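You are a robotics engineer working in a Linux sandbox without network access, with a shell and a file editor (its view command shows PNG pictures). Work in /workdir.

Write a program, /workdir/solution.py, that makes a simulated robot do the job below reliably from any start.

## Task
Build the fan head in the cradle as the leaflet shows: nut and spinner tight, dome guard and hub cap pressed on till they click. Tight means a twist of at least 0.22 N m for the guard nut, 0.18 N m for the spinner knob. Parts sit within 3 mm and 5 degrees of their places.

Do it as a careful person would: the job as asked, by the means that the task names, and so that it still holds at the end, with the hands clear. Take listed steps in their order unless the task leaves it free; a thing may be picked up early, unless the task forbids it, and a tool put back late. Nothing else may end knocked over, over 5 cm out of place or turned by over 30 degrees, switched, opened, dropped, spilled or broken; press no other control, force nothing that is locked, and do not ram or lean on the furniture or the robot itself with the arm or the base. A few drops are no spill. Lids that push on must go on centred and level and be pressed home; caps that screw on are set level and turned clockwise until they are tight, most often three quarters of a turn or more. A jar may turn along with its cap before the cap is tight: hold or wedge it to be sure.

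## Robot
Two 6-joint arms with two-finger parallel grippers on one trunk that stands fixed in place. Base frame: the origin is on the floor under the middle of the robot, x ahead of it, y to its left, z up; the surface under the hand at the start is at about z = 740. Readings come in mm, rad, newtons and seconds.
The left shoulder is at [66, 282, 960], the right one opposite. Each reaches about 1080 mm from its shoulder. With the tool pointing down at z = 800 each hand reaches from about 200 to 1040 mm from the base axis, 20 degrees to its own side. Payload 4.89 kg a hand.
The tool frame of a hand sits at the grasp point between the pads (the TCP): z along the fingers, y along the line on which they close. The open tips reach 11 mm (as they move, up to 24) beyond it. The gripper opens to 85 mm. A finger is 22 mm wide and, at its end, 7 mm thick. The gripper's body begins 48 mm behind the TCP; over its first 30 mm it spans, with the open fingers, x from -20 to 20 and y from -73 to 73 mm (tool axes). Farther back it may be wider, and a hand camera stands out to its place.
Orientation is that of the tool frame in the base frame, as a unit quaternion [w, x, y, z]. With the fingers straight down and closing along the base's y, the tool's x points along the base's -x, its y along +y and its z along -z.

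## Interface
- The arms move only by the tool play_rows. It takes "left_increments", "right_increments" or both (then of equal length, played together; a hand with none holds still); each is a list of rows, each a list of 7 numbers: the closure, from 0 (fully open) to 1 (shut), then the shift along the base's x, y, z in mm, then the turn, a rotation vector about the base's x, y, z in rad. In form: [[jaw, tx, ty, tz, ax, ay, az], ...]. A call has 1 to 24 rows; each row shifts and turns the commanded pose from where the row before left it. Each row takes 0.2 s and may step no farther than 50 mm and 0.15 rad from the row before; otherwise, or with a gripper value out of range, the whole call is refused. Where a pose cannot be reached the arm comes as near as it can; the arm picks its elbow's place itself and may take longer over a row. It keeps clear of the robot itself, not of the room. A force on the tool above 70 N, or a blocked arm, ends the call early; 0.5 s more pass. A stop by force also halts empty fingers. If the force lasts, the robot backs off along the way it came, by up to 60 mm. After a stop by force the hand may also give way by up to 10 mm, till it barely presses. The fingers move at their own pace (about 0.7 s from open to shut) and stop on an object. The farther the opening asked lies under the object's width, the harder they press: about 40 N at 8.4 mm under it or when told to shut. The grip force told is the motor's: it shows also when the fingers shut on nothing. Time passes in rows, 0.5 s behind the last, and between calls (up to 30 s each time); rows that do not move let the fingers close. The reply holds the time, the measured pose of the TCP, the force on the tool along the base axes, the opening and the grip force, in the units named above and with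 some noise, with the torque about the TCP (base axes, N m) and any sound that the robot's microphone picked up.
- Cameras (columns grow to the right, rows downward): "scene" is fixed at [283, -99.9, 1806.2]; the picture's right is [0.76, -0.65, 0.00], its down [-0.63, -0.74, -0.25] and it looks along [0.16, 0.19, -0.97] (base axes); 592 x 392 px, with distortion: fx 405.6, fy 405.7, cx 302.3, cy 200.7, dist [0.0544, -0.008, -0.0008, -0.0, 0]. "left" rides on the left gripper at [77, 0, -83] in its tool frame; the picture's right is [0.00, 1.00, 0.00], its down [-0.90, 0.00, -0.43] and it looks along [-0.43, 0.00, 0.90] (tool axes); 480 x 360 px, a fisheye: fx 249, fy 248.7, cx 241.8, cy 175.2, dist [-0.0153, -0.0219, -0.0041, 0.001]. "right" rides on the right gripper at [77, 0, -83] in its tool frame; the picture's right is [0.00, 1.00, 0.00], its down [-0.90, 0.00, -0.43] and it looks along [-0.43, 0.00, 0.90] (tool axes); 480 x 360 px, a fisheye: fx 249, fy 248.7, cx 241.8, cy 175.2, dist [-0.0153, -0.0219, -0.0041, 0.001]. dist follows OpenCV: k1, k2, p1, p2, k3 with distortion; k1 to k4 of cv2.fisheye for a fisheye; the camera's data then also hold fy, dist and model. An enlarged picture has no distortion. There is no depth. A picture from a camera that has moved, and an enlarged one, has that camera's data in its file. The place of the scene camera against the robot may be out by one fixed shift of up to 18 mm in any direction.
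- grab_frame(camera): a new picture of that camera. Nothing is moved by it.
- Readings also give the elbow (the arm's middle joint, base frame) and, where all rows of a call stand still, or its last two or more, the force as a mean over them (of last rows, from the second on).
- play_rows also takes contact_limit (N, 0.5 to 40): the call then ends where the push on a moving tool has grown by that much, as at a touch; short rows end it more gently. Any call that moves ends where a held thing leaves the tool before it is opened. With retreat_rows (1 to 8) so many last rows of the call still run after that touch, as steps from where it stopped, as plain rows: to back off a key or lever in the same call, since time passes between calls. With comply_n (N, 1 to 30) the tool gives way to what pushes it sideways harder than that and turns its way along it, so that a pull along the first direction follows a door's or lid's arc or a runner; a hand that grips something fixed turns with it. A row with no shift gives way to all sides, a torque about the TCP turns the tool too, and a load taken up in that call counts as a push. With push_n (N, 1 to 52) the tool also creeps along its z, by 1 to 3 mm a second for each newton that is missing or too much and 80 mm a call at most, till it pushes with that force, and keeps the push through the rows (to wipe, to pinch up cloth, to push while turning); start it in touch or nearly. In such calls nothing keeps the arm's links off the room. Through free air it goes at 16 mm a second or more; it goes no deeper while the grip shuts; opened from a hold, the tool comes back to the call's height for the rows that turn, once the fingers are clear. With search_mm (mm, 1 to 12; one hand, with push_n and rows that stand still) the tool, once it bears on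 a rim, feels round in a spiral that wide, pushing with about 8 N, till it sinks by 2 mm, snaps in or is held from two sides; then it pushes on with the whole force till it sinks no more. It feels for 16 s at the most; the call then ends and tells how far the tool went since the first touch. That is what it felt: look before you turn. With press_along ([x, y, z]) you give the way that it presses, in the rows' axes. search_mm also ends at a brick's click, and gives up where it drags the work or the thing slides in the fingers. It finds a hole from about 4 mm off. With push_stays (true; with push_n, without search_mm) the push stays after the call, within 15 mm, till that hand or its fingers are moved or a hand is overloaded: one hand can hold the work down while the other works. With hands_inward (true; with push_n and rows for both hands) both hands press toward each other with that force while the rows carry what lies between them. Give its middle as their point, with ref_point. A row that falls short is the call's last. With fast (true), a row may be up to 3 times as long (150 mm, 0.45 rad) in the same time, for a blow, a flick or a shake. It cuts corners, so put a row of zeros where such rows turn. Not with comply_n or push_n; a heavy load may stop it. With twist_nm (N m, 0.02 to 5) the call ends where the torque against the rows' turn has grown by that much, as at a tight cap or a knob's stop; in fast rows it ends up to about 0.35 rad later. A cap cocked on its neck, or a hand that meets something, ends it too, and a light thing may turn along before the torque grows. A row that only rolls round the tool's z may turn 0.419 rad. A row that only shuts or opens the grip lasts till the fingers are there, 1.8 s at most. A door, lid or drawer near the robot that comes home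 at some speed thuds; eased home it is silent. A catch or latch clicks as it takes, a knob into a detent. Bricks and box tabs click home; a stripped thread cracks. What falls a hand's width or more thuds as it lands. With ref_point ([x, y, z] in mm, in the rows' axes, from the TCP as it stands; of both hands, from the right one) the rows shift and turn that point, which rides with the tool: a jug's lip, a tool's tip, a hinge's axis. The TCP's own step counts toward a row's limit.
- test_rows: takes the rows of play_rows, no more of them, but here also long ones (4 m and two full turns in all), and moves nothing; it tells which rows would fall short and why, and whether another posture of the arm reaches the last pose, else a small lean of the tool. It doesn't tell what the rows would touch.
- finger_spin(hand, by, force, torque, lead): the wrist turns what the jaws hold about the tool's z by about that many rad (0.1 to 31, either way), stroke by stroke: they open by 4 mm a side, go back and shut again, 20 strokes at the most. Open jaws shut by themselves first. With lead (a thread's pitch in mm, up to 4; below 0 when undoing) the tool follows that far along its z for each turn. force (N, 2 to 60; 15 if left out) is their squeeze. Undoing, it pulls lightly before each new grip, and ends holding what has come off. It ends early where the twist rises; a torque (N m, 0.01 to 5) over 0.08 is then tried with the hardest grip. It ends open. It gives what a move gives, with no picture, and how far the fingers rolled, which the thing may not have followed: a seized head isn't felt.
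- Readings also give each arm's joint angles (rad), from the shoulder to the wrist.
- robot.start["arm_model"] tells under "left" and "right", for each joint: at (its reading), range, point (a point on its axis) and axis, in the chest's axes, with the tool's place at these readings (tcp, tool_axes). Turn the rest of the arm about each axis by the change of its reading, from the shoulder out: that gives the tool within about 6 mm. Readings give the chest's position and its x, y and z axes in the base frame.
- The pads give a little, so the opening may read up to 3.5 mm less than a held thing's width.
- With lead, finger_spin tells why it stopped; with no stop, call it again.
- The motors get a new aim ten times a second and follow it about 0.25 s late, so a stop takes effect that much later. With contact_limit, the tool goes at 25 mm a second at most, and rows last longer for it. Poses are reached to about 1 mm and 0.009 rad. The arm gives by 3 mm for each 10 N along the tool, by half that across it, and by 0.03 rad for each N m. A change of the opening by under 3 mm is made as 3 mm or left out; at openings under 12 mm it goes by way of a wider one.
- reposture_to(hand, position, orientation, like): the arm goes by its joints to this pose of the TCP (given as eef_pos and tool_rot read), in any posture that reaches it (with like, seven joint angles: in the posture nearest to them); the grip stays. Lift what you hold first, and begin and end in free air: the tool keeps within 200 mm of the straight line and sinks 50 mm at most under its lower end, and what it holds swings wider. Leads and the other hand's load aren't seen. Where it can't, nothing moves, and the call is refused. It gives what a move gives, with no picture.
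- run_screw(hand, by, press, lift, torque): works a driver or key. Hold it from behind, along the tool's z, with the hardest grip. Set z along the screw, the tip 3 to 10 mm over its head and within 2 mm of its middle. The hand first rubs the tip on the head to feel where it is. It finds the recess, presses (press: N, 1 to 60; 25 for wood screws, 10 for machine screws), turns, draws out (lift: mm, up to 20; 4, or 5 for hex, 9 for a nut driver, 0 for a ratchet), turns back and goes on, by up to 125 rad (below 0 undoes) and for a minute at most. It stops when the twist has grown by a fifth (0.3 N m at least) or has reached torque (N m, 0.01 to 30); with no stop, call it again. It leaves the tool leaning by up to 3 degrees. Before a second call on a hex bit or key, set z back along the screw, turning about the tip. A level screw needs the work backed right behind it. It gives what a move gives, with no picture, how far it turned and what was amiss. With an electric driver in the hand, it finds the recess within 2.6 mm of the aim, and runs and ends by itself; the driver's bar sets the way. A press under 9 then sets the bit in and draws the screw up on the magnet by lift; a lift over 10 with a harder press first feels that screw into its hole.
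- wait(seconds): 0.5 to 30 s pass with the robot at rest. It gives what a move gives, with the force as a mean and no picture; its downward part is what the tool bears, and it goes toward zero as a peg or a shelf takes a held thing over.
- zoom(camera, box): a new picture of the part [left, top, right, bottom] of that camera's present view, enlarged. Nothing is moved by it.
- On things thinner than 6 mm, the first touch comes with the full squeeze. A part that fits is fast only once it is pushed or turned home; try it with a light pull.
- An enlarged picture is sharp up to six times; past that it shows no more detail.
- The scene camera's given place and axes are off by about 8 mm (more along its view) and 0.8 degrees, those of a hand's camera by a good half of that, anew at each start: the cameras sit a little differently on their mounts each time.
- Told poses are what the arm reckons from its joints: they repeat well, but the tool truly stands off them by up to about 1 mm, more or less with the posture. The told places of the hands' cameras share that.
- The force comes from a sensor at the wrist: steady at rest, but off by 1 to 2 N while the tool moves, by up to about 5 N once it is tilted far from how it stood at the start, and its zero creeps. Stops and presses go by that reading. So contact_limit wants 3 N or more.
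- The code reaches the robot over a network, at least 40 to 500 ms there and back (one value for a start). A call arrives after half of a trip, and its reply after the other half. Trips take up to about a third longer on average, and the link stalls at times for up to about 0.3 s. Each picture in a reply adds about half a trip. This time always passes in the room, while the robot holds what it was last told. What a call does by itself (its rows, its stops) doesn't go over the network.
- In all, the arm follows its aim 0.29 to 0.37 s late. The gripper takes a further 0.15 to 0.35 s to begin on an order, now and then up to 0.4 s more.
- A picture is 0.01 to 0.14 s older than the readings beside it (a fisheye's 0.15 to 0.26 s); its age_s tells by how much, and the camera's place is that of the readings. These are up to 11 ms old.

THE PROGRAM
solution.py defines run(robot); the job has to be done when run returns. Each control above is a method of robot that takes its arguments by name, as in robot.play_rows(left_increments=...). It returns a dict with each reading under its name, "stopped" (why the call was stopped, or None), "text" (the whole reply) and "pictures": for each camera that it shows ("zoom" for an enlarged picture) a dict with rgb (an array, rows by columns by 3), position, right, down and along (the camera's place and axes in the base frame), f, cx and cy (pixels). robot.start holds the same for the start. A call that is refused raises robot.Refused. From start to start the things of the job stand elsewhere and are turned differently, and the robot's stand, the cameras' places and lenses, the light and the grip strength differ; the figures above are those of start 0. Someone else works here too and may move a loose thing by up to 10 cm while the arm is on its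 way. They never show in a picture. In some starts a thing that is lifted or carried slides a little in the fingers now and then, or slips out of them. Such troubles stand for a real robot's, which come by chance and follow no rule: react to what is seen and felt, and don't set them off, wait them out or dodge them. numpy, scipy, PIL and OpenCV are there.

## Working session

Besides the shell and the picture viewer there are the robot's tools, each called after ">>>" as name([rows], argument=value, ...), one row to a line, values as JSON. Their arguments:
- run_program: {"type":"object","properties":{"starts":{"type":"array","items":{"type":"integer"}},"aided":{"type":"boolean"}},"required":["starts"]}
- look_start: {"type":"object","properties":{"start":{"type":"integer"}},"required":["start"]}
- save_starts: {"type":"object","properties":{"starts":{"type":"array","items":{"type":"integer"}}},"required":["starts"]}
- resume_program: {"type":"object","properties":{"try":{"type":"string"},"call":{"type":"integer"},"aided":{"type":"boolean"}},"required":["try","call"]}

Start 0 reads:
t: 0.0
left_eef_pos: [617.0, 309.6, 1067.1]
left_tool_rot: [-0.001, -0.001, 1.0, 0.0]
left_ft_force: [0.0, 0.0, 0.0]
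left_ft_torque: [0.0, 0.0, 0.0]
left_grip_width: 85.2
left_grasp_force: 0.1
left_joint angles: [-0.042, 0.157, 0.0, 1.593, 1.751, 1.571, -0.04]
left_elbow: [127.2, 415.8, 1380.0]
right_eef_pos: [638.9, -206.4, 1037.8]
right_tool_rot: [0.0, 0.0, 1.0, 0.0]
right_ft_force: [0.0, 0.0, 0.0]
right_ft_torque: [0.0, 0.0, 0.0]
right_grip_width: 85.2
right_grasp_force: 0.1
right_joint angles: [0.134, 0.286, 0.0, 1.51, 1.798, 1.571, 0.134]
right_elbow: [177.9, -397.0, 1368.0]
chest position: [-0.1, -0.1, 960.0]
chest axes: [[1.0, 0.0, 0.0], [0.0, 1.0, 0.0], [0.0, 0.0, 1.0]]
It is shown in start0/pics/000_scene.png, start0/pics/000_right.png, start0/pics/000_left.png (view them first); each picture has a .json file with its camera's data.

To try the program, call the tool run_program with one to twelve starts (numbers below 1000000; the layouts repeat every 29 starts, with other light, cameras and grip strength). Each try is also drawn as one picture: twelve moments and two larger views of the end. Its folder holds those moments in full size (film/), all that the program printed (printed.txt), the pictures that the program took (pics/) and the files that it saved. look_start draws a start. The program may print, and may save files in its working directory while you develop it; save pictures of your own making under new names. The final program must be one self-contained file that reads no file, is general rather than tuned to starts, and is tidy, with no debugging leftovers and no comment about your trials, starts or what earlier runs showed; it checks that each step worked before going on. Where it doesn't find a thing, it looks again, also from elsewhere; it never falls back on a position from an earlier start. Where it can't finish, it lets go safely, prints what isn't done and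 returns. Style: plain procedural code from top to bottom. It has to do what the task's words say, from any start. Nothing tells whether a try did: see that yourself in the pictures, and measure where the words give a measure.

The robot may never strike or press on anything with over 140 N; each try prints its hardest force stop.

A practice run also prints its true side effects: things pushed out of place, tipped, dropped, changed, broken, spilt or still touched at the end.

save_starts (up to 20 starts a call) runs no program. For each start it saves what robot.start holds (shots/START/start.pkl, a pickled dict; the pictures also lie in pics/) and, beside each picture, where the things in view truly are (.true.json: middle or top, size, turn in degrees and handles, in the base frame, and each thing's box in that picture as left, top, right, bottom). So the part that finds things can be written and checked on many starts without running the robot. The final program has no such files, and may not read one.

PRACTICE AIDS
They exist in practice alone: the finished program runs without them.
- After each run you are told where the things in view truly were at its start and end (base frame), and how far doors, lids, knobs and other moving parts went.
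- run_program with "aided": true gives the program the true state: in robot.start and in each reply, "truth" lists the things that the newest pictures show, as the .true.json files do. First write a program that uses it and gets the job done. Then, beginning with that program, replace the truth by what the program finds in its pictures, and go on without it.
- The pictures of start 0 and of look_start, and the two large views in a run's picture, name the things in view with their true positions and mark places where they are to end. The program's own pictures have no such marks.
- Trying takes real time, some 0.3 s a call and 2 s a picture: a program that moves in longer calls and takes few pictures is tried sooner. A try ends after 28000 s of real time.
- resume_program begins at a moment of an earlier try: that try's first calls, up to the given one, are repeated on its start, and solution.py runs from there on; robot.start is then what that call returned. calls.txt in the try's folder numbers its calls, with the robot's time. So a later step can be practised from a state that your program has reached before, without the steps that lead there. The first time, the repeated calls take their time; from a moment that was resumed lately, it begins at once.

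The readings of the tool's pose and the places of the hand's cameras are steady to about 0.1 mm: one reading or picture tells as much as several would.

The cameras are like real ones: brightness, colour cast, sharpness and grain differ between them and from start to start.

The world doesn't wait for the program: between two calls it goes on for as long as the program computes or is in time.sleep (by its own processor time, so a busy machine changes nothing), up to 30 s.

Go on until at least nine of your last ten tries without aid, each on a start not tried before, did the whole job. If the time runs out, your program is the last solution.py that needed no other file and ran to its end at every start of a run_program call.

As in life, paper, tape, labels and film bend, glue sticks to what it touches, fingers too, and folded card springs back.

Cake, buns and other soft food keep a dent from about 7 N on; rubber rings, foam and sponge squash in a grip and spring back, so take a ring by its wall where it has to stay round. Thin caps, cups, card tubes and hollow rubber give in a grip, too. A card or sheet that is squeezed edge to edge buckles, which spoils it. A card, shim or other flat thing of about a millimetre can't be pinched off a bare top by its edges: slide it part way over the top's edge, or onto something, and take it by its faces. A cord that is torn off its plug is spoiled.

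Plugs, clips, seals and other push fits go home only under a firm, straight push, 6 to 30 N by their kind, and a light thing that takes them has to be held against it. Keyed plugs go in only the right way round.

```bash
cd /workdir; ls -laR . | head -60; nproc; free -g; python3 -c "import numpy, scipy, cv2, PIL; print(numpy.__version__, scipy.__version__, cv2.__version__, PIL.__version__)"; python3 --version
```

```text
.:
total 16
drwxr-xr-x  4 agent agent 4096 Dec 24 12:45 .
drwxr-xr-x 22 root  root  4096 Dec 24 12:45 ..
drwxr-xr-x  2 agent agent 4096 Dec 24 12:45 pics
drwxr-xr-x  3 agent agent 4096 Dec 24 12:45 start0

./pics:
total 8
drwxr-xr-x 2 agent agent 4096 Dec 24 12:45 .
drwxr-xr-x 4 agent agent 4096 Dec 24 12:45 ..

./start0:
total 12
drwxr-xr-x 3 agent agent 4096 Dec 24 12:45 .
drwxr-xr-x 4 agent agent 4096 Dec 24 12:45 ..
drwxr-xr-x 2 agent agent 4096 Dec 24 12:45 pics

./start0/pics:
total 796
drwxr-xr-x 2 agent agent   4096 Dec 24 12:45 .
drwxr-xr-x 3 agent agent   4096 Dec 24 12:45 ..
-rw-r--r-- 1 agent agent    271 Jan  1  1970 000_left.json
-rw-r--r-- 1 agent agent 221941 Jan  1  1970 000_left.png
-rw-r--r-- 1 agent agent    273 Jan  1  1970 000_right.json
-rw-r--r-- 1 agent agent 247374 Jan  1  1970 000_right.png
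-rw-r--r-- 1 agent agent    272 Jan  1  1970 000_scene.json
-rw-r--r-- 1 agent agent 317342 Jan  1  1970 000_scene.png
2
               total        used        free      shared  buff/cache   available
Mem:               3           0           3           0           0           3
Swap:              0           0           0
2.3.5 1.16.1 4.12.0 12.3.0
Python 3.13.15
```

View /workdir/start0/pics/000_scene.png

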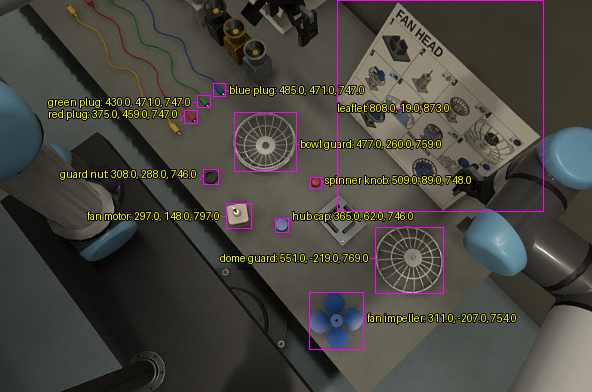

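View /workdir/start0/pics/000_right.png

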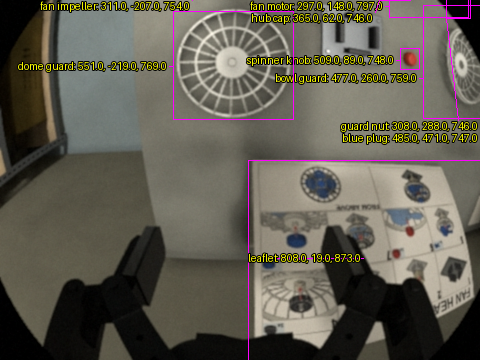

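View /workdir/start0/pics/000_left.png

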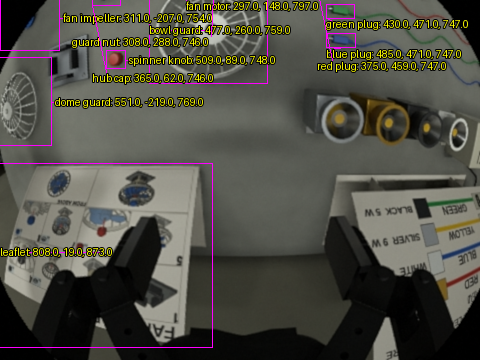

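>>> save_starts(starts=[0,1,2,3,4,5,6,7,8,9,10,11,12,13,14,15,16,17,18,19])

```text
shots/0: start.pkl, pics/000_scene.true.json, pics/000_right.true.json, pics/000_left.true.json
shots/1: start.pkl, pics/000_scene.true.json, pics/000_right.true.json, pics/000_left.true.json
shots/2: start.pkl, pics/000_scene.true.json, pics/000_right.true.json, pics/000_left.true.json
shots/3: start.pkl, pics/000_scene.true.json, pics/000_right.true.json, pics/000_left.true.json
shots/4: start.pkl, pics/000_scene.true.json, pics/000_right.true.json, pics/000_left.true.json
shots/5: start.pkl, pics/000_scene.true.json, pics/000_right.true.json, pics/000_left.true.json
shots/6: start.pkl, pics/000_scene.true.json, pics/000_right.true.json, pics/000_left.true.json
shots/7: start.pkl, pics/000_scene.true.json, pics/000_right.true.json, pics/000_left.true.json
shots/8: start.pkl, pics/000_scene.true.json, pics/000_right.true.json, pics/000_left.true.json
shots/9: start.pkl, pics/000_scene.true.json, pics/000_right.true.json, pics/000_left.true.json
shots/10: start.pkl, pics/000_scene.true.json, pics/000_right.true.json, pics/000_left.true.json
shots/11: start.pkl, pics/000_scene.true.json, pics/000_right.true.json, pics/000_left.true.json
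shots/12: start.pkl, pics/000_scene.true.json, pics/000_right.true.json, pics/000_left.true.json
shots/13: start.pkl, pics/000_scene.true.json, pics/000_right.true.json, pics/000_left.true.json
shots/14: start.pkl, pics/000_scene.true.json, pics/000_right.true.json, pics/000_left.true.json
shots/15: start.pkl, pics/000_scene.true.json, pics/000_right.true.json, pics/000_left.true.json
shots/16: start.pkl, pics/000_scene.true.json, pics/000_right.true.json, pics/000_left.true.json
shots/17: start.pkl, pics/000_scene.true.json, pics/000_right.true.json, pics/000_left.true.json
shots/18: start.pkl, pics/000_scene.true.json, pics/000_right.true.json, pics/000_left.true.json
shots/19: start.pkl, pics/000_scene.true.json, pics/000_right.true.json, pics/000_left.true.json
```

```bash
cd /workdir; cat start0/pics/*.json; ls shots | head -30; ls -R shots/0; cat shots/0/pics/*scene*.true.json
```

```text
{"position": [539.9, 308.7, 1149.1], "right": [-0.0023, 1.0, -0.0006], "down": [0.9039, 0.0023, 0.4277], "along": [0.4277, 0.0004, -0.9039], "f": 249.0, "cx": 241.8, "cy": 175.2, "fy": 248.7, "dist": [-0.0153, -0.0219, -0.0041, 0.001], "model": "fisheye", "age_s": 0.213}{"position": [561.8, -206.7, 1121.0], "right": [-0.0005, 1.0, -0.0003], "down": [0.9031, 0.0005, 0.4294], "along": [0.4294, -0.0001, -0.9031], "f": 249.0, "cx": 241.8, "cy": 175.2, "fy": 248.7, "dist": [-0.0153, -0.0219, -0.0041, 0.001], "model": "fisheye", "age_s": 0.233}{"position": [283.0, -99.9, 1806.2], "right": [0.7602, -0.6497, 0.0], "down": [-0.6295, -0.7365, -0.2475], "along": [0.1608, 0.1881, -0.9689], "f": 405.6, "cx": 302.3, "cy": 200.7, "fy": 405.7, "dist": [0.0544, -0.008, -0.0008, -0.0, 0], "model": "radial", "age_s": 0.102}0
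1
10
11
12
13
14
15
16
17
18
19
2
3
4
5
6
7
8
9
shots/0:
pics
start.pkl

shots/0/pics:
000_left.json
000_left.png
000_left.true.json
000_right.json
000_right.png
000_right.true.json
000_scene.json
000_scene.png
000_scene.true.json
{"time_s": 0.0, "things": [{"name": "fan motor", "centre": [297.0, 148.0, 797.0], "size": [50.0, 50.0, 114.0], "yaw": 149.0, "tilt": 0, "foot_top_z": [740.0, 854.0], "box": [226, 203, 251, 228]}, {"name": "bowl guard", "centre": [477.0, 260.0, 759.0], "size": [167.0, 167.0, 39.0], "yaw": -166.0, "tilt": 0, "foot_top_z": [740.0, 779.0], "box": [234, 112, 296, 171]}, {"name": "fan impeller", "centre": [311.0, -207.0, 754.0], "size": [132.0, 132.0, 28.0], "yaw": -37.0, "tilt": 0, "foot_top_z": [740.0, 768.0], "box": [309, 292, 363, 349]}, {"name": "guard nut", "centre": [308.0, 288.0, 746.0], "size": [40.0, 40.0, 13.0], "yaw": -143.0, "tilt": 0, "foot_top_z": [740.0, 753.0], "box": [203, 169, 218, 184]}, {"name": "spinner knob", "centre": [509.0, 89.0, 748.0], "size": [27.0, 25.0, 16.0], "yaw": 122.0, "tilt": 0, "foot_top_z": [740.0, 756.0], "box": [310, 177, 321, 188]}, {"name": "dome guard", "centre": [551.0, -219.0, 769.0], "size": [169.0, 169.0, 58.0], "yaw": -57.0, "tilt": 0, "foot_top_z": [740.0, 797.0], "box": [375, 227, 443, 293]}, {"name": "hub cap", "centre": [365.0, 62.0, 746.0], "size": [36.0, 36.0, 12.0], "yaw": 141.0, "tilt": 0, "foot_top_z": [740.0, 752.0], "box": [275, 218, 288, 232]}, {"name": "leaflet", "centre": [808.0, 19.0, 873.0], "size": [420.0, 193.0, 265.0], "yaw": -91.0, "tilt": 0, "foot_top_z": [740.0, 1005.0], "box": [337, 0, 543, 211]}, {"name": "blue plug", "centre": [485.0, 471.0, 747.0], "size": [14.0, 14.0, 48.0], "yaw": -90.0, "tilt": 90, "foot_top_z": [740.0, 754.0], "box": [213, 83, 225, 96]}, {"name": "green plug",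 "centre": [430.0, 471.0, 747.0], "size": [14.0, 14.0, 48.0], "yaw": -90.0, "tilt": 90, "foot_top_z": [740.0, 754.0], "box": [197, 95, 210, 107]}, {"name": "red plug", "centre": [375.0, 459.0, 747.0], "size": [14.0, 14.0, 48.0], "yaw": -90.0, "tilt": 90, "foot_top_z": [740.0, 754.0], "box": [184, 110, 197, 123]}]}
```

```bash
cd /workdir; python3 -c "
import pickle
s=pickle.load(open('shots/0/start.pkl','rb'))
for k,v in s.items():
    if k=='pictures':
        for c,p in v.items():
            print(c,{a:(b.shape if hasattr(b,'shape') and b.ndim>1 else b) for a,b in p.items()})
    else: print(k,repr(v))
"
mkdir -p dev; python3 -c "
from PIL import Image
W=Image.new('RGB',(592*3,392*4))
for i in range(12):
    W.paste(Image.open(f'shots/{i}/pics/000_scene.png'),(592*(i%3),392*(i//3)))
W.save('dev/m1.png')
"
```

```text
stopped None
text 't: 0.0\nleft_eef_pos: [617.0, 309.6, 1067.1]\nleft_tool_rot: [-0.001, -0.001, 1.0, 0.0]\nleft_ft_force: [0.0, 0.0, 0.0]\nleft_ft_torque: [0.0, 0.0, 0.0]\nleft_grip_width: 85.2\nleft_grasp_force: 0.1\nleft_joint angles: [-0.042, 0.157, 0.0, 1.593, 1.751, 1.571, -0.04]\nleft_elbow: [127.2, 415.8, 1380.0]\nright_eef_pos: [638.9, -206.4, 1037.8]\nright_tool_rot: [0.0, 0.0, 1.0, 0.0]\nright_ft_force: [0.0, 0.0, 0.0]\nright_ft_torque: [0.0, 0.0, 0.0]\nright_grip_width: 85.2\nright_grasp_force: 0.1\nright_joint angles: [0.134, 0.286, 0.0, 1.51, 1.798, 1.571, 0.134]\nright_elbow: [177.9, -397.0, 1368.0]\nchest position: [-0.1, -0.1, 960.0]\nchest axes: [[1.0, 0.0, 0.0], [0.0, 1.0, 0.0], [0.0, 0.0, 1.0]]'
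t 0.0
left_eef_pos [617.0, 309.6, 1067.1]
left_tool_rot [-0.001, -0.001, 1.0, 0.0]
left_ft_force [0.0, 0.0, 0.0]
left_ft_torque [0.0, 0.0, 0.0]
left_grip_width 85.2
left_grasp_force 0.1
left_joint angles [-0.042, 0.157, 0.0, 1.593, 1.751, 1.571, -0.04]
left_elbow [127.2, 415.8, 1380.0]
right_eef_pos [638.9, -206.4, 1037.8]
right_tool_rot [0.0, 0.0, 1.0, 0.0]
right_ft_force [0.0, 0.0, 0.0]
right_ft_torque [0.0, 0.0, 0.0]
right_grip_width 85.2
right_grasp_force 0.1
right_joint angles [0.134, 0.286, 0.0, 1.51, 1.798, 1.571, 0.134]
right_elbow [177.9, -397.0, 1368.0]
chest position [-0.1, -0.1, 960.0]
chest axes [[1.0, 0.0, 0.0], [0.0, 1.0, 0.0], [0.0, 0.0, 1.0]]
scene {'position': array([ 283. ,  -99.9, 1806.2]), 'right': array([ 0.7602, -0.6497,  0.    ]), 'down': array([-0.6295, -0.7365, -0.2475]), 'along': array([ 0.1608,  0.1881, -0.9689]), 'f': 405.6, 'cx': 302.3, 'cy': 200.7, 'fy': 405.7, 'dist': array([ 0.0544, -0.008 , -0.0008, -0.    ,  0.    ]), 'model': 'radial', 'age_s': 0.102, 'rgb': (392, 592, 3)}
right {'position': array([ 561.8, -206.7, 1121. ]), 'right': array([-5.e-04,  1.e+00, -3.e-04]), 'down': array([9.031e-01, 5.000e-04, 4.294e-01]), 'along': array([ 4.294e-01, -1.000e-04, -9.031e-01]), 'f': 249.0, 'cx': 241.8, 'cy': 175.2, 'fy': 248.7, 'dist': array([-0.0153, -0.0219, -0.0041,  0.001 ]), 'model': 'fisheye', 'age_s': 0.233, 'rgb': (360, 480, 3)}
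left {'position': array([ 539.9,  308.7, 1149.1]), 'right': array([-2.3e-03,  1.0e+00, -6.0e-04]), 'down': array([0.9039, 0.0023, 0.4277]), 'along': array([ 4.277e-01,  4.000e-04, -9.039e-01]), 'f': 249.0, 'cx': 241.8, 'cy': 175.2, 'fy': 248.7, 'dist': array([-0.0153, -0.0219, -0.0041,  0.001 ]), 'model': 'fisheye', 'age_s': 0.213, 'rgb': (360, 480, 3)}
arm_model {'left': {'at': [-0.04276, 0.15725, 0.0, 1.59436, 1.74969, 1.57115, -0.04049], 'range': [[-2.96706, 2.96706], [-1.65806, 1.95477], [0.0, 0.0], [0.03491, 2.86234], [-1.15192, 4.76475], [-2.96706, 2.96706], [-3.05433, 3.05433]], 'point': [[60.0, 420.0, 0.0], [65.9, 282.1, 0.0], [65.9, 282.1, 0.0], [126.8, 415.8, 419.8], [512.1, 432.3, 349.3], [517.5, 305.4, 349.3], [617.2, 309.7, 249.1]], 'axis': [[0.0, 0.0, -1.0], [-0.0427, 0.9991, 0.0], [0.0, 0.0, 0.0], [-0.0427, 0.9991, 0.0], [0.0427, -0.9991, 0.0], [0.9991, 0.0427, -0.0018], [0.0018, -0.0002, 1.0]], 'slides': [False, False, False, False, False, False, False], 'tcp': [617.0, 309.7, 107.0], 'tool_axes': [[-1.0, -0.0022, 0.0018], [-0.0022, 1.0, 0.0002], [-0.0018, 0.0002, -1.0]]}, 'right': {'at': [0.13439, 0.28693, 0.0, 1.50988, 1.79699, 1.57045, 0.13439], 'range': [[-2.96706, 2.96706], [-1.65806, 1.95477], [0.0, 0.0], [0.03491, 2.86234], [-1.15192, 4.76475], [-2.96706, 2.96706], [-3.05433, 3.05433]], 'point': [[60.0, -420.0, 0.0], [41.5, -283.2, 0.0], [41.5, -283.2, 0.0], [178.3, -396.9, 407.6], [556.8, -345.7, 319.8], [539.8, -219.9, 319.8], [638.9, -206.4, 219.8]], 'axis': [[0.0, 0.0, 1.0], [-0.1341, 0.991, 0.0], [0.0, 0.0, 0.0], [-0.1341, 0.991, 0.0], [0.1341, -0.991, 0.0], [-0.991, -0.1341, -0.0002], [0.0001, 0.0003, -1.0]], 'slides': [False, False, False, False, False, False, False], 'tcp': [638.9, -206.4, 77.8], 'tool_axes': [[-1.0, -0.0001, -0.0001], [-0.0001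, 1.0, 0.0003], [0.0001, 0.0003, -1.0]]}}
```

View /workdir/dev/m1.png

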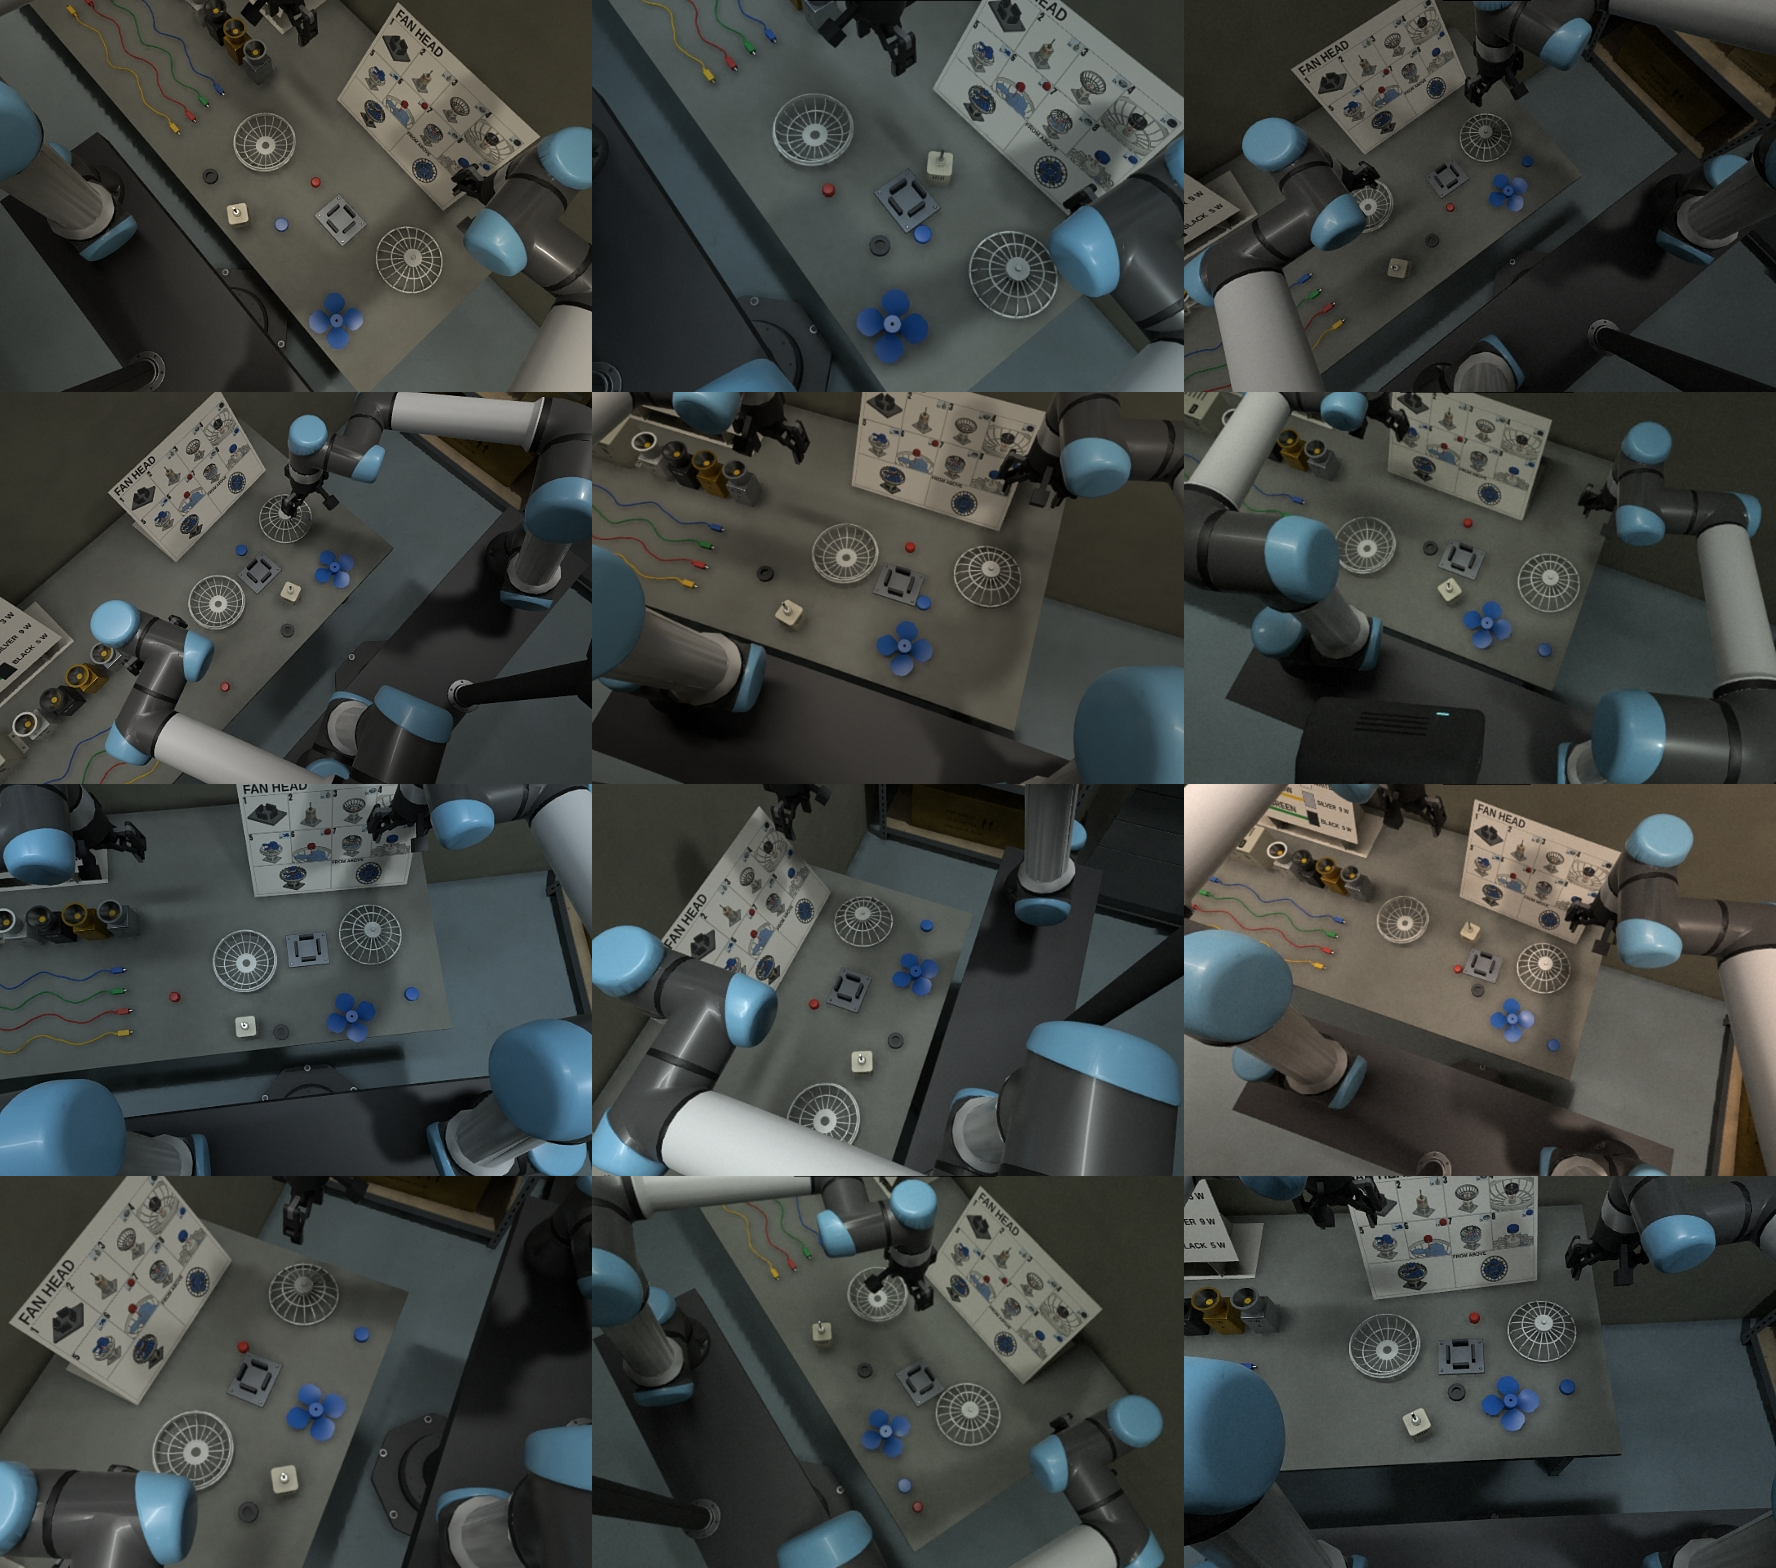

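>>> save_starts(starts=[20,21,22,23,24,25,26,27,28])

```text
shots/20: start.pkl, pics/000_scene.true.json, pics/000_right.true.json, pics/000_left.true.json
shots/21: start.pkl, pics/000_scene.true.json, pics/000_right.true.json, pics/000_left.true.json
shots/22: start.pkl, pics/000_scene.true.json, pics/000_right.true.json, pics/000_left.true.json
shots/23: start.pkl, pics/000_scene.true.json, pics/000_right.true.json, pics/000_left.true.json
shots/24: start.pkl, pics/000_scene.true.json, pics/000_right.true.json, pics/000_left.true.json
shots/25: start.pkl, pics/000_scene.true.json, pics/000_right.true.json, pics/000_left.true.json
shots/26: start.pkl, pics/000_scene.true.json, pics/000_right.true.json, pics/000_left.true.json
shots/27: start.pkl, pics/000_scene.true.json, pics/000_right.true.json, pics/000_left.true.json
shots/28: start.pkl, pics/000_scene.true.json, pics/000_right.true.json, pics/000_left.true.json
```

```bash
cd /workdir; cat > dev/layouts.py <<'E'
import json,pickle,glob
import numpy as np
names=["fan motor","bowl guard","guard nut","fan impeller","spinner knob","dome guard","hub cap","leaflet"]
alln=set()
for i in range(29):
    T={}
    for c in ['scene','left','right']:
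        for t in json.load(open(f'shots/{i}/pics/000_{c}.true.json'))['things']:
            T[t['name']]=t; alln.add(t['name'])
    s=pickle.load(open(f'shots/{i}/start.pkl','rb'))
    print(i,' | '.join((f"{T[n]['centre'][0]:.0f},{T[n]['centre'][1]:.0f},{T[n]['yaw']:.0f}" if n in T else '--') for n in names), 'z',T['fan motor']['foot_top_z'] if 'fan motor' in T else None)
print(alln)
for i in range(29):
    T={}
    for c in ['scene','left','right']:
        for t in json.load(open(f'shots/{i}/pics/000_{c}.true.json'))['things']:
            T[t['name']]=t; alln.add(t['name'])
    s=pickle.load(open(f'shots/{i}/start.pkl','rb'))
    p=s['pictures']['scene']
    print(i,[T[n]['size'] if n in T else None for n in names[:7]])
for i in range(29):
    s=pickle.load(open(f'shots/{i}/start.pkl','rb'))
    p=s['pictures']['scene']
    print(i,p['position'],p['along'],p['f'],p['rgb'].shape,s['pictures']['left']['f'],s['pictures']['left']['rgb'].shape,s['left_eef_pos'],s['right_eef_pos'],s['chest position'],s['left_tool_rot'],s['right_tool_rot'])
E
python3 dev/layouts.py
```

```text
0 297,148,149 | 477,260,-166 | 308,288,-143 | 311,-207,-37 | 509,89,122 | 551,-219,-57 | 365,62,141 | 808,19,-91 z [740.0, 854.0]
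1 627,-21,-133 | 475,206,-89 | 439,-73,105 | 367,-209,134 | 425,83,99 | 610,-271,-93 | 520,-105,70 | 858,-57,-85 z [740.0, 854.0]
2 391,339,44 | 609,319,-82 | 405,221,-173 | 386,-53,83 | 455,118,-75 | 575,-108,-78 | 430,-166,-168 | 865,29,-88 z [740.0, 854.0]
3 467,108,109 | 611,277,89 | 401,193,-169 | 428,-46,-18 | 418,435,-54 | 654,-65,-53 | 681,106,83 | 907,68,-87 z [740.0, 854.0]
4 269,282,-101 | 467,223,-17 | 356,397,43 | 287,6,-81 | 547,76,139 | 531,-133,-90 | 411,-3,-18 | 770,77,-91 z [740.0, 854.0]
5 333,160,147 | 374,429,-155 | 438,265,55 | 291,38,-88 | 548,197,-157 | 462,-75,-91 | 283,-126,141 | 710,265,-91 z [740.0, 854.0]
6 348,146,-180 | 521,136,147 | 327,62,134 | 346,-122,-165 | 449,329,134 | 562,-202,-84 | 390,-289,-160 | 795,-115,-91 z [740.0, 854.0]
7 330,198,23 | 367,347,104 | 276,111,-89 | 288,-83,132 | 511,91,-47 | 482,-191,-89 | 307,-241,88 | 715,-47,-92 z [740.0, 854.0]
8 570,140,-99 | 548,366,-159 | 406,59,-77 | 352,-70,-70 | 452,142,9 | 542,-113,-86 | 320,-208,-174 | 772,9,-96 z [740.0, 854.0]
9 435,303,-147 | 636,318,-83 | 481,386,66 | 433,139,132 | 647,60,90 | 572,-122,24 | 406,-75,-162 | 884,59,-94 z [740.0, 854.0]
10 386,264,-117 | 577,291,51 | 432,126,80 | 388,-49,83 | 355,-247,180 | 595,-121,64 | 356,-187,-85 | 845,84,-85 z [740.0, 854.0]
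11 369,167,-156 | 567,248,125 | 449,82,32 | 416,-40,-86 | 643,34,151 | 598,-130,-84 | 450,-175,29 | 822,86,-85 z [740.0, 854.0]
12 426,235,-162 | 552,384,-2 | 325,174,10 | 316,-46,-162 | 393,370,69 | 542,-75,-100 | 315,-169,-163 | 801,90,-95 z [740.0, 854.0]
13 426,252,91 | 358,502,176 | 546,307,161 | 318,116,80 | 304,247,-15 | 503,-6,-92 | 364,-129,-28 | 776,121,-79 z [740.0, 854.0]
14 312,225,-26 | 533,344,13 | 540,164,94 | 314,-109,138 | 391,32,173 | 572,-138,-84 | 311,-256,-105 | 800,140,-87 z [740.0, 854.0]
15 277,218,167 | 482,282,107 | 269,384,-137 | 306,-22,-4 | 529,105,73 | 510,-63,-87 | 295,-147,-105 | 730,204,-85 z [740.0, 854.0]
16 709,199,-58 | 704,3,-145 | 525,99,27 | 447,-29,75 | 656,156,123 | 492,-265,-140 | 653,-195,-29 | 881,-229,-142 z [740.0, 854.0]
17 362,41,119 | 569,242,-75 | 406,183,70 | 382,-280,40 | 599,-52,-11 | 603,-276,-91 | 687,-47,22 | 840,-35,-91 z [740.0, 854.0]
18 325,260,8 | 462,257,5 | 420,115,51 | 283,-149,89 | 336,61,-74 | 471,-139,-2 | 294,-263,117 | 733,50,-89 z [740.0, 854.0]
19 612,40,94 | 502,192,-92 | 359,356,17 | 379,-113,108 | 367,301,-80 | 601,-166,96 | 360,27,-164 | 841,113,-100 z [740.0, 854.0]
20 408,216,-6 | 609,301,-2 | 406,378,78 | 414,58,-156 | 599,8,122 | 562,-135,-93 | 385,-187,128 | 868,109,-93 z [740.0, 854.0]
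21 580,51,62 | 539,353,-3 | 323,290,16 | 355,146,72 | 538,185,-76 | 523,-99,-94 | 355,-209,78 | 814,74,-89 z [740.0, 854.0]
22 579,153,179 | 515,284,2 | 389,257,6 | 425,60,-43 | 417,-278,168 | 615,-155,-96 | 431,-216,-10 | 836,35,-86 z [740.0, 854.0]
23 351,209,1 | 562,411,-84 | 252,440,-106 | 281,43,-172 | 568,151,-130 | 463,-32,88 | 285,-158,23 | 739,6,-94 z [740.0, 854.0]
24 756,100,31 | 955,224,-127 | 840,319,10 | 543,52,37 | 675,-104,-138 | 574,-169,-134 | 375,-23,-3 | 906,-153,-142 z [740.0, 854.0]
25 321,270,125 | 503,294,100 | 326,105,4 | 272,-142,-67 | 501,30,180 | 506,-161,-31 | 301,-276,125 | 742,-2,-88 z [740.0, 854.0]
26 381,165,141 | 541,132,-11 | 324,65,48 | 321,-191,94 | 447,-110,65 | 534,-254,-106 | 556,-15,-17 | 768,-25,-90 z [740.0, 854.0]
27 548,81,-13 | 514,288,-81 | 259,126,-68 | 287,-26,-65 | 430,90,155 | 492,-192,-95 | 338,-192,171 | 741,4,-93 z [740.0, 854.0]
28 275,75,-110 | 508,182,21 | 297,257,-6 | 264,-162,-98 | 321,-40,-140 | 490,-183,-82 | 302,-330,73 | 755,-61,-86 z [740.0, 854.0]
{'guard nut', 'dome guard', 'blue plug', 'yellow plug', 'hub cap', 'leaflet', 'wiring chart', 'fan impeller', 'fan motor', 'spinner knob', 'green plug', 'red plug', 'bowl guard'}
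0 [[50.0, 50.0, 114.0], [167.0, 167.0, 39.0], [40.0, 40.0, 13.0], [132.0, 132.0, 28.0], [27.0, 25.0, 16.0], [169.0, 169.0, 58.0], [36.0, 36.0, 12.0]]
1 [[50.0, 50.0, 114.0], [167.0, 167.0, 39.0], [40.0, 40.0, 13.0], [132.0, 132.0, 28.0], [27.0, 25.0, 16.0], [169.0, 169.0, 58.0], [36.0, 36.0, 12.0]]
2 [[50.0, 50.0, 114.0], [167.0, 167.0, 39.0], [40.0, 40.0, 13.0], [132.0, 132.0, 28.0], [27.0, 25.0, 16.0], [169.0, 169.0, 58.0], [36.0, 36.0, 12.0]]
3 [[50.0, 50.0, 114.0], [167.0, 167.0, 39.0], [40.0, 40.0, 13.0], [132.0, 132.0, 28.0], [27.0, 25.0, 16.0], [169.0, 169.0, 58.0], [36.0, 36.0, 12.0]]
4 [[50.0, 50.0, 114.0], [167.0, 167.0, 39.0], [40.0, 40.0, 13.0], [132.0, 132.0, 28.0], [27.0, 25.0, 16.0], [169.0, 169.0, 58.0], [36.0, 36.0, 12.0]]
5 [[50.0, 50.0, 114.0], [167.0, 167.0, 39.0], [40.0, 40.0, 13.0], [132.0, 132.0, 28.0], [27.0, 25.0, 16.0], [169.0, 169.0, 58.0], [36.0, 36.0, 12.0]]
6 [[50.0, 50.0, 114.0], [167.0, 167.0, 39.0], [40.0, 40.0, 13.0], [132.0, 132.0, 28.0], [27.0, 25.0, 16.0], [169.0, 169.0, 58.0], [36.0, 36.0, 12.0]]
7 [[50.0, 50.0, 114.0], [167.0, 167.0, 39.0], [40.0, 40.0, 13.0], [132.0, 132.0, 28.0], [27.0, 25.0, 16.0], [169.0, 169.0, 58.0], [36.0, 36.0, 12.0]]
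8 [[50.0, 50.0, 114.0], [167.0, 167.0, 39.0], [40.0, 40.0, 13.0], [132.0, 132.0, 28.0], [27.0, 25.0, 16.0], [169.0, 169.0, 58.0], [36.0, 36.0, 12.0]]
9 [[50.0, 50.0, 114.0], [167.0, 167.0, 39.0], [40.0, 40.0, 13.0], [132.0, 132.0, 28.0], [27.0, 25.0, 16.0], [169.0, 169.0, 58.0], [36.0, 36.0, 12.0]]
10 [[50.0, 50.0, 114.0], [167.0, 167.0, 39.0], [40.0, 40.0, 13.0], [132.0, 132.0, 28.0], [27.0, 25.0, 16.0], [169.0, 169.0, 58.0], [36.0, 36.0, 12.0]]
11 [[50.0, 50.0, 114.0], [167.0, 167.0, 39.0], [40.0, 40.0, 13.0], [132.0, 132.0, 28.0], [27.0, 25.0, 16.0], [169.0, 169.0, 58.0], [36.0, 36.0, 12.0]]
12 [[50.0, 50.0, 114.0], [167.0, 167.0, 39.0], [40.0, 40.0, 13.0], [132.0, 132.0, 28.0], [27.0, 25.0, 16.0], [169.0, 169.0, 58.0], [36.0, 36.0, 12.0]]
13 [[50.0, 50.0, 114.0], [167.0, 167.0, 39.0], [40.0, 40.0, 13.0], [132.0, 132.0, 28.0], [27.0, 25.0, 16.0], [169.0, 169.0, 58.0], [36.0, 36.0, 12.0]]
14 [[50.0, 50.0, 114.0], [167.0, 167.0, 39.0], [40.0, 40.0, 13.0], [132.0, 132.0, 28.0], [27.0, 25.0, 16.0], [169.0, 169.0, 58.0], [36.0, 36.0, 12.0]]
15 [[50.0, 50.0, 114.0], [167.0, 167.0, 39.0], [40.0, 40.0, 13.0], [132.0, 132.0, 28.0], [27.0, 25.0, 16.0], [169.0, 169.0, 58.0], [36.0, 36.0, 12.0]]
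16 [[50.0, 50.0, 114.0], [167.0, 167.0, 39.0], [40.0, 40.0, 13.0], [132.0, 132.0, 28.0], [27.0, 25.0, 16.0], [169.0, 169.0, 58.0], [36.0, 36.0, 12.0]]
17 [[50.0, 50.0, 114.0], [167.0, 167.0, 39.0], [40.0, 40.0, 13.0], [132.0, 132.0, 28.0], [27.0, 25.0, 16.0], [169.0, 169.0, 58.0], [36.0, 36.0, 12.0]]
18 [[50.0, 50.0, 114.0], [167.0, 167.0, 39.0], [40.0, 40.0, 13.0], [132.0, 132.0, 28.0], [27.0, 25.0, 16.0], [169.0, 169.0, 58.0], [36.0, 36.0, 12.0]]
19 [[50.0, 50.0, 114.0], [167.0, 167.0, 39.0], [40.0, 40.0, 13.0], [132.0, 132.0, 28.0], [27.0, 25.0, 16.0], [169.0, 169.0, 58.0], [36.0, 36.0, 12.0]]
20 [[50.0, 50.0, 114.0], [167.0, 167.0, 39.0], [40.0, 40.0, 13.0], [132.0, 132.0, 28.0], [27.0, 25.0, 16.0], [169.0, 169.0, 58.0], [36.0, 36.0, 12.0]]
21 [[50.0, 50.0, 114.0], [167.0, 167.0, 39.0], [40.0, 40.0, 13.0], [132.0, 132.0, 28.0], [27.0, 25.0, 16.0], [169.0, 169.0, 58.0], [36.0, 36.0, 12.0]]
22 [[50.0, 50.0, 114.0], [167.0, 167.0, 39.0], [40.0, 40.0, 13.0], [132.0, 132.0, 28.0], [27.0, 25.0, 16.0], [169.0, 169.0, 58.0], [36.0, 36.0, 12.0]]
23 [[50.0, 50.0, 114.0], [167.0, 167.0, 39.0], [40.0, 40.0, 13.0], [132.0, 132.0, 28.0], [27.0, 25.0, 16.0], [169.0, 169.0, 58.0], [36.0, 36.0, 12.0]]
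24 [[50.0, 50.0, 114.0], [167.0, 167.0, 39.0], [40.0, 40.0, 13.0], [132.0, 132.0, 28.0], [27.0, 25.0, 16.0], [169.0, 169.0, 58.0], [36.0, 36.0, 12.0]]
25 [[50.0, 50.0, 114.0], [167.0, 167.0, 39.0], [40.0, 40.0, 13.0], [132.0, 132.0, 28.0], [27.0, 25.0, 16.0], [169.0, 169.0, 58.0], [36.0, 36.0, 12.0]]
26 [[50.0, 50.0, 114.0], [167.0, 167.0, 39.0], [40.0, 40.0, 13.0], [132.0, 132.0, 28.0], [27.0, 25.0, 16.0], [169.0, 169.0, 58.0], [36.0, 36.0, 12.0]]
27 [[50.0, 50.0, 114.0], [167.0, 167.0, 39.0], [40.0, 40.0, 13.0], [132.0, 132.0, 28.0], [27.0, 25.0, 16.0], [169.0, 169.0, 58.0], [36.0, 36.0, 12.0]]
28 [[50.0, 50.0, 114.0], [167.0, 167.0, 39.0], [40.0, 40.0, 13.0], [132.0, 132.0, 28.0], [27.0, 25.0, 16.0], [169.0, 169.0, 58.0], [36.0, 36.0, 12.0]]
0 [ 283.   -99.9 1806.2] [ 0.1608  0.1881 -0.9689] 405.6 (392, 592, 3) 249.0 (360, 480, 3) [617.0, 309.6, 1067.1] [638.9, -206.4, 1037.8] [-0.1, -0.1, 960.0] [-0.001, -0.001, 1.0, 0.0] [0.0, 0.0, 1.0, 0.0]
1 [ 283.3 -301.3 1720.9] [ 0.2097  0.2788 -0.9372] 507.1 (392, 592, 3) 249.0 (360, 480, 3) [590.3, 120.0, 1029.9] [654.2, -317.6, 989.2] [-0.1, 0.0, 960.0] [0.0, -0.001, 1.0, 0.0] [0.0, -0.001, 1.0, 0.0]
2 [ 206.5  180.2 1721.3] [ 0.1995 -0.1518 -0.9681] 328.1 (392, 592, 3) 249.0 (360, 480, 3) [534.1, 287.8, 1018.6] [549.0, -112.4, 1039.9] [0.1, -0.1, 960.1] [-0.001, 0.0, 1.0, 0.0] [0.0, 0.0, 1.0, 0.0]
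3 [ 206.7  351.9 2087.2] [ 0.1753 -0.1846 -0.967 ] 460.9 (392, 592, 3) 249.0 (360, 480, 3) [521.2, 452.3, 1081.2] [558.7, -46.0, 1026.9] [0.1, 0.0, 959.9] [0.0, -0.001, 1.0, 0.0] [0.0, 0.0, 1.0, 0.0]
4 [  31.6  -47.2 1712.5] [ 0.3643  0.1216 -0.9233] 421.3 (392, 592, 3) 249.0 (360, 480, 3) [519.6, 361.7, 1024.0] [583.6, -147.7, 1024.5] [-0.1, -0.1, 959.9] [0.0, 0.0, 1.0, 0.0] [0.0, 0.001, 1.0, 0.0]
5 [  -9.8  -84.6 2054.1] [ 0.2948  0.1175 -0.9483] 509.0 (392, 592, 3) 249.0 (360, 480, 3) [576.8, 418.2, 1019.4] [540.9, -148.0, 1040.5] [-0.1, -0.1, 959.8] [-0.001, 0.0, 1.0, 0.0] [0.001, 0.0, 1.0, 0.0]
6 [ 246.    35.7 1779.2] [ 0.1744 -0.0169 -0.9845] 400.7 (392, 592, 3) 249.0 (360, 480, 3) [681.5, 338.3, 1045.8] [690.8, -234.6, 1016.6] [-0.1, 0.2, 960.0] [0.0, 0.0, 1.0, 0.0] [0.0, 0.0, 1.0, 0.0]
7 [ 193.6  366.2 1746.6] [ 0.137  -0.3747 -0.917 ] 401.0 (392, 592, 3) 249.0 (360, 480, 3) [531.6, 282.1, 1060.5] [650.5, -245.2, 1009.2] [0.0, -0.1, 959.9] [0.0, 0.0, 1.0, 0.0] [0.0, 0.0, 1.0, 0.0]
8 [ 158.8  -52.2 1740.2] [ 0.2618  0.0896 -0.961 ] 328.6 (392, 592, 3) 249.0 (360, 480, 3) [655.8, 282.9, 1087.3] [530.4, -181.0, 1071.4] [0.2, -0.2, 960.1] [0.001, 0.0, 1.0, 0.0] [0.0, 0.0, 1.0, 0.0]
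9 [ 326.5  401.1 1717.4] [ 0.1386 -0.3231 -0.9361] 459.5 (392, 592, 3) 249.0 (360, 480, 3) [597.1, 474.9, 1042.9] [552.0, -96.4, 1055.7] [0.1, 0.0, 960.1] [0.0, 0.0, 1.0, 0.0] [0.0, 0.0, 1.0, 0.0]
10 [ 197.5 -307.7 2077.1] [ 0.1779  0.2801 -0.9433] 524.5 (392, 592, 3) 249.0 (360, 480, 3) [547.5, 120.8, 1088.5] [639.5, -340.4, 1032.7] [0.0, -0.1, 960.3] [0.0, -0.001, 1.0, 0.0] [0.0, 0.0, 1.0, 0.0]
11 [ 100.7   43.9 1694.8] [ 0.3675 -0.0142 -0.9299] 430.9 (392, 592, 3) 249.0 (360, 480, 3) [690.2, 261.9, 1042.3] [587.9, -211.8, 997.1] [0.0, -0.0, 960.2] [0.0, 0.0, 1.0, 0.0] [0.0, 0.001, 1.0, 0.0]
12 [ 253.7  182.5 1774.2] [ 0.0759 -0.0858 -0.9934] 370.5 (392, 592, 3) 249.0 (360, 480, 3) [468.8, 395.8, 1091.9] [558.0, -54.3, 1061.2] [0.0, -0.0, 959.8] [0.0, 0.0, 1.0, 0.0] [0.0, 0.0, 1.0, 0.0]
13 [ 345.  -663.5 1128.8] [ 0.0469  0.945  -0.3236] 477.6 (392, 592, 3) 249.0 (360, 480, 3) [477.5, 399.6, 1028.0] [560.3, 8.4, 1053.4] [-0.1, 0.0, 960.0] [0.0, 0.0, 1.0, 0.0] [0.0, 0.0, 1.0, 0.0]
14 [ 268.6  232.8 1810.2] [ 0.1446 -0.2153 -0.9658] 524.5 (392, 592, 3) 249.0 (360, 480, 3) [555.7, 215.5, 1001.3] [528.9, -185.0, 1048.2] [-0.1, 0.0, 959.9] [0.001, -0.001, 1.0, 0.0] [0.0, 0.0, 1.0, 0.0]
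15 [ 149.6   99.  1741.7] [ 0.1952 -0.0197 -0.9806] 405.6 (392, 592, 3) 249.0 (360, 480, 3) [543.7, 366.6, 1005.4] [548.3, -115.4, 1089.4] [0.0, 0.1, 959.8] [0.0, 0.0, 1.0, 0.0] [0.0, 0.0, 1.0, 0.001]
16 [ 511.   189.2 1743.6] [ 0.091  -0.1188 -0.9887] 393.7 (392, 592, 3) 249.0 (360, 480, 3) [490.1, 272.0, 1090.9] [565.3, -200.8, 1091.5] [0.2, -0.1, 960.0] [0.0, 0.0, 1.0, 0.0] [0.0, 0.0, 1.0, 0.0]
17 [ 152.7 -215.9 1732.3] [ 0.3636  0.1783 -0.9144] 496.7 (392, 592, 3) 249.0 (360, 480, 3) [547.1, 122.9, 1083.8] [598.3, -340.8, 1012.2] [-0.0, -0.1, 960.0] [0.0, -0.001, 1.0, -0.001] [0.001, 0.0, 1.0, 0.0]
18 [  71.2    4.7 1766.8] [ 0.3131 -0.0088 -0.9497] 416.1 (392, 592, 3) 249.0 (360, 480, 3) [537.3, 157.1, 1015.0] [687.6, -306.2, 994.6] [-0.0, -0.1, 960.1] [0.0, 0.001, 1.0, 0.0] [0.0, 0.0, 1.0, 0.0]
19 [ 312.2  251.9 1766.9] [ 0.1846 -0.2296 -0.9556] 388.3 (392, 592, 3) 249.0 (360, 480, 3) [681.9, 422.4, 1081.4] [632.9, -218.9, 1072.2] [0.2, -0.0, 959.9] [0.0, 0.0, 1.0, 0.0] [0.0, 0.0, 1.0, 0.0]
20 [ 239.9  321.5 1706.6] [ 0.1978 -0.3279 -0.9238] 385.6 (392, 592, 3) 249.0 (360, 480, 3) [668.5, 275.7, 1044.8] [676.4, -222.7, 999.8] [-0.1, 0.0, 960.1] [0.0, 0.0, 1.0, 0.0] [0.0, 0.0, 1.0, 0.0]
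21 [ 304.2   38.4 1787.4] [ 0.1122  0.0176 -0.9935] 370.0 (392, 592, 3) 249.0 (360, 480, 3) [616.3, 303.4, 1003.7] [542.2, -141.9, 1075.8] [-0.1, -0.1, 960.1] [0.0, 0.0, 1.0, 0.0] [-0.001, 0.0, 1.0, 0.0]
22 [ 314.2 -268.7 1725.4] [ 0.1329  0.2242 -0.9654] 376.4 (392, 592, 3) 249.0 (360, 480, 3) [526.5, 192.8, 1015.0] [612.0, -310.8, 1083.5] [-0.0, 0.1, 959.9] [0.0, -0.001, 1.0, 0.0] [0.001, 0.0, 1.0, 0.0]
23 [ 234.3   42.9 1769.5] [ 0.1278  0.007  -0.9918] 383.7 (392, 592, 3) 249.0 (360, 480, 3) [618.6, 362.4, 992.7] [657.4, -132.7, 990.7] [0.0, -0.1, 959.8] [0.001, 0.0, 1.0, 0.0] [0.0, 0.0, 1.0, 0.0]
24 [ 473.   180.5 1796.7] [ 0.0997 -0.095  -0.9905] 403.4 (392, 592, 3) 249.0 (360, 480, 3) [666.5, 304.9, 1035.0] [609.3, -258.0, 1070.8] [-0.0, 0.0, 960.1] [0.0, 0.0, 1.0, 0.0] [0.0, 0.0, 1.0, 0.0]
25 [ -15.1  -21.8 1795.5] [ 0.438 -0.001 -0.899] 524.5 (392, 592, 3) 249.0 (360, 480, 3) [517.7, 214.4, 1084.0] [680.0, -401.2, 1014.2] [-0.1, 0.1, 959.9] [0.0, 0.0, 1.0, 0.0] [0.0, 0.0, 1.0, 0.0]
26 [ 222.3 -100.9 1752.3] [ 0.1409  0.0782 -0.9869] 388.6 (392, 592, 3) 249.0 (360, 480, 3) [613.5, 146.8, 995.0] [505.9, -240.7, 1072.6] [-0.2, -0.1, 960.1] [0.0, 0.0, 1.0, 0.0] [0.0, 0.0, 1.0, 0.0]
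27 [ 213.2   52.6 1800.6] [ 0.1723 -0.0422 -0.9841] 378.2 (392, 592, 3) 249.0 (360, 480, 3) [650.4, 213.2, 1040.2] [599.0, -321.3, 1085.0] [0.0, -0.1, 960.0] [0.0, 0.0, 1.0, 0.0] [0.0, 0.0, 1.0, 0.0]
28 [  79.2 -146.6 1733.2] [ 0.2763 -0.0054 -0.9611] 402.6 (392, 592, 3) 249.0 (360, 480, 3) [560.9, 4.4, 994.4] [496.6, -471.7, 1045.1] [-0.0, 0.1, 960.0] [0.0, -0.001, 1.0, -0.001] [-0.001, 0.001, 1.0, 0.0]
```

```bash
cd /workdir; python3 -c "
from PIL import Image
W=Image.new('RGB',(592*3,392*3))
for k,i in enumerate(range(12,21)):
    W.paste(Image.open(f'shots/{i}/pics/000_scene.png'),(592*(k%3),392*(k//3)))
W.save('dev/m1.png')
W=Image.new('RGB',(592*3,392*3))
for k,i in enumerate(range(21,29)):
    W.paste(Image.open(f'shots/{i}/pics/000_scene.png'),(592*(k%3),392*(k//3)))
W.save('dev/m2.png')
"
cat > solution.py <<'E'
import numpy as np
from scipy.spatial.transform import Rotation as Rot
from PIL import Image

def pose(r,h):
    q=r[h+'_tool_rot']
    return np.array(r[h+'_eef_pos'],float), Rot.from_quat([q[1],q[2],q[3],q[0]]).as_matrix()

def go(robot,r,h,p,R,jaw=0):
    p0,R0=pose(r,h)
    d=np.array(p,float)-p0; rv=Rot.from_matrix(R@R0.T).as_rotvec()
    n=int(max(np.ceil(np.linalg.norm(d)/45),np.ceil(np.linalg.norm(rv)/0.14),1))
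    rows=[[jaw,*(d/n),*(rv/n)] for _ in range(n)]
    while rows:
        r=robot.play_rows(**{h+'_increments':[[float(x) for x in w] for w in rows[:24]]}); rows=rows[24:]
    return r
DOWN=np.diag([-1.,1,-1])
def run(robot):
    r=robot.start
    print([m for m in dir(robot) if not m.startswith('_')])
    r=go(robot,r,'left',[500,450,1067],DOWN)
    print(r['text']); print(r.keys(), r['pictures'].keys())
    z=robot.zoom(camera='scene',box=[330,0,560,215])
    print(z['text']); print({k:(v.shape if hasattr(v,'shape') and v.ndim>1 else v) for k,v in z['pictures']['zoom'].items()})
    r=go(robot,r,'right',[560,19,1050],Rot.from_rotvec([0,-0.35,0]).as_matrix()@DOWN)
    print(r['text'])
    g=robot.grab_frame(camera='right')
    print(g['text'])
    for box in ([120,90,360,270],[100,90,250,200],[230,90,380,200],[100,170,250,280],[230,170,380,280]):
        z=robot.zoom(camera='right',box=box)
        print(z['text']); print({k:(v.shape if hasattr(v,'shape') and v.ndim>1 else v) for k,v in z['pictures']['zoom'].items()})
E
```

```text
(no output)
```

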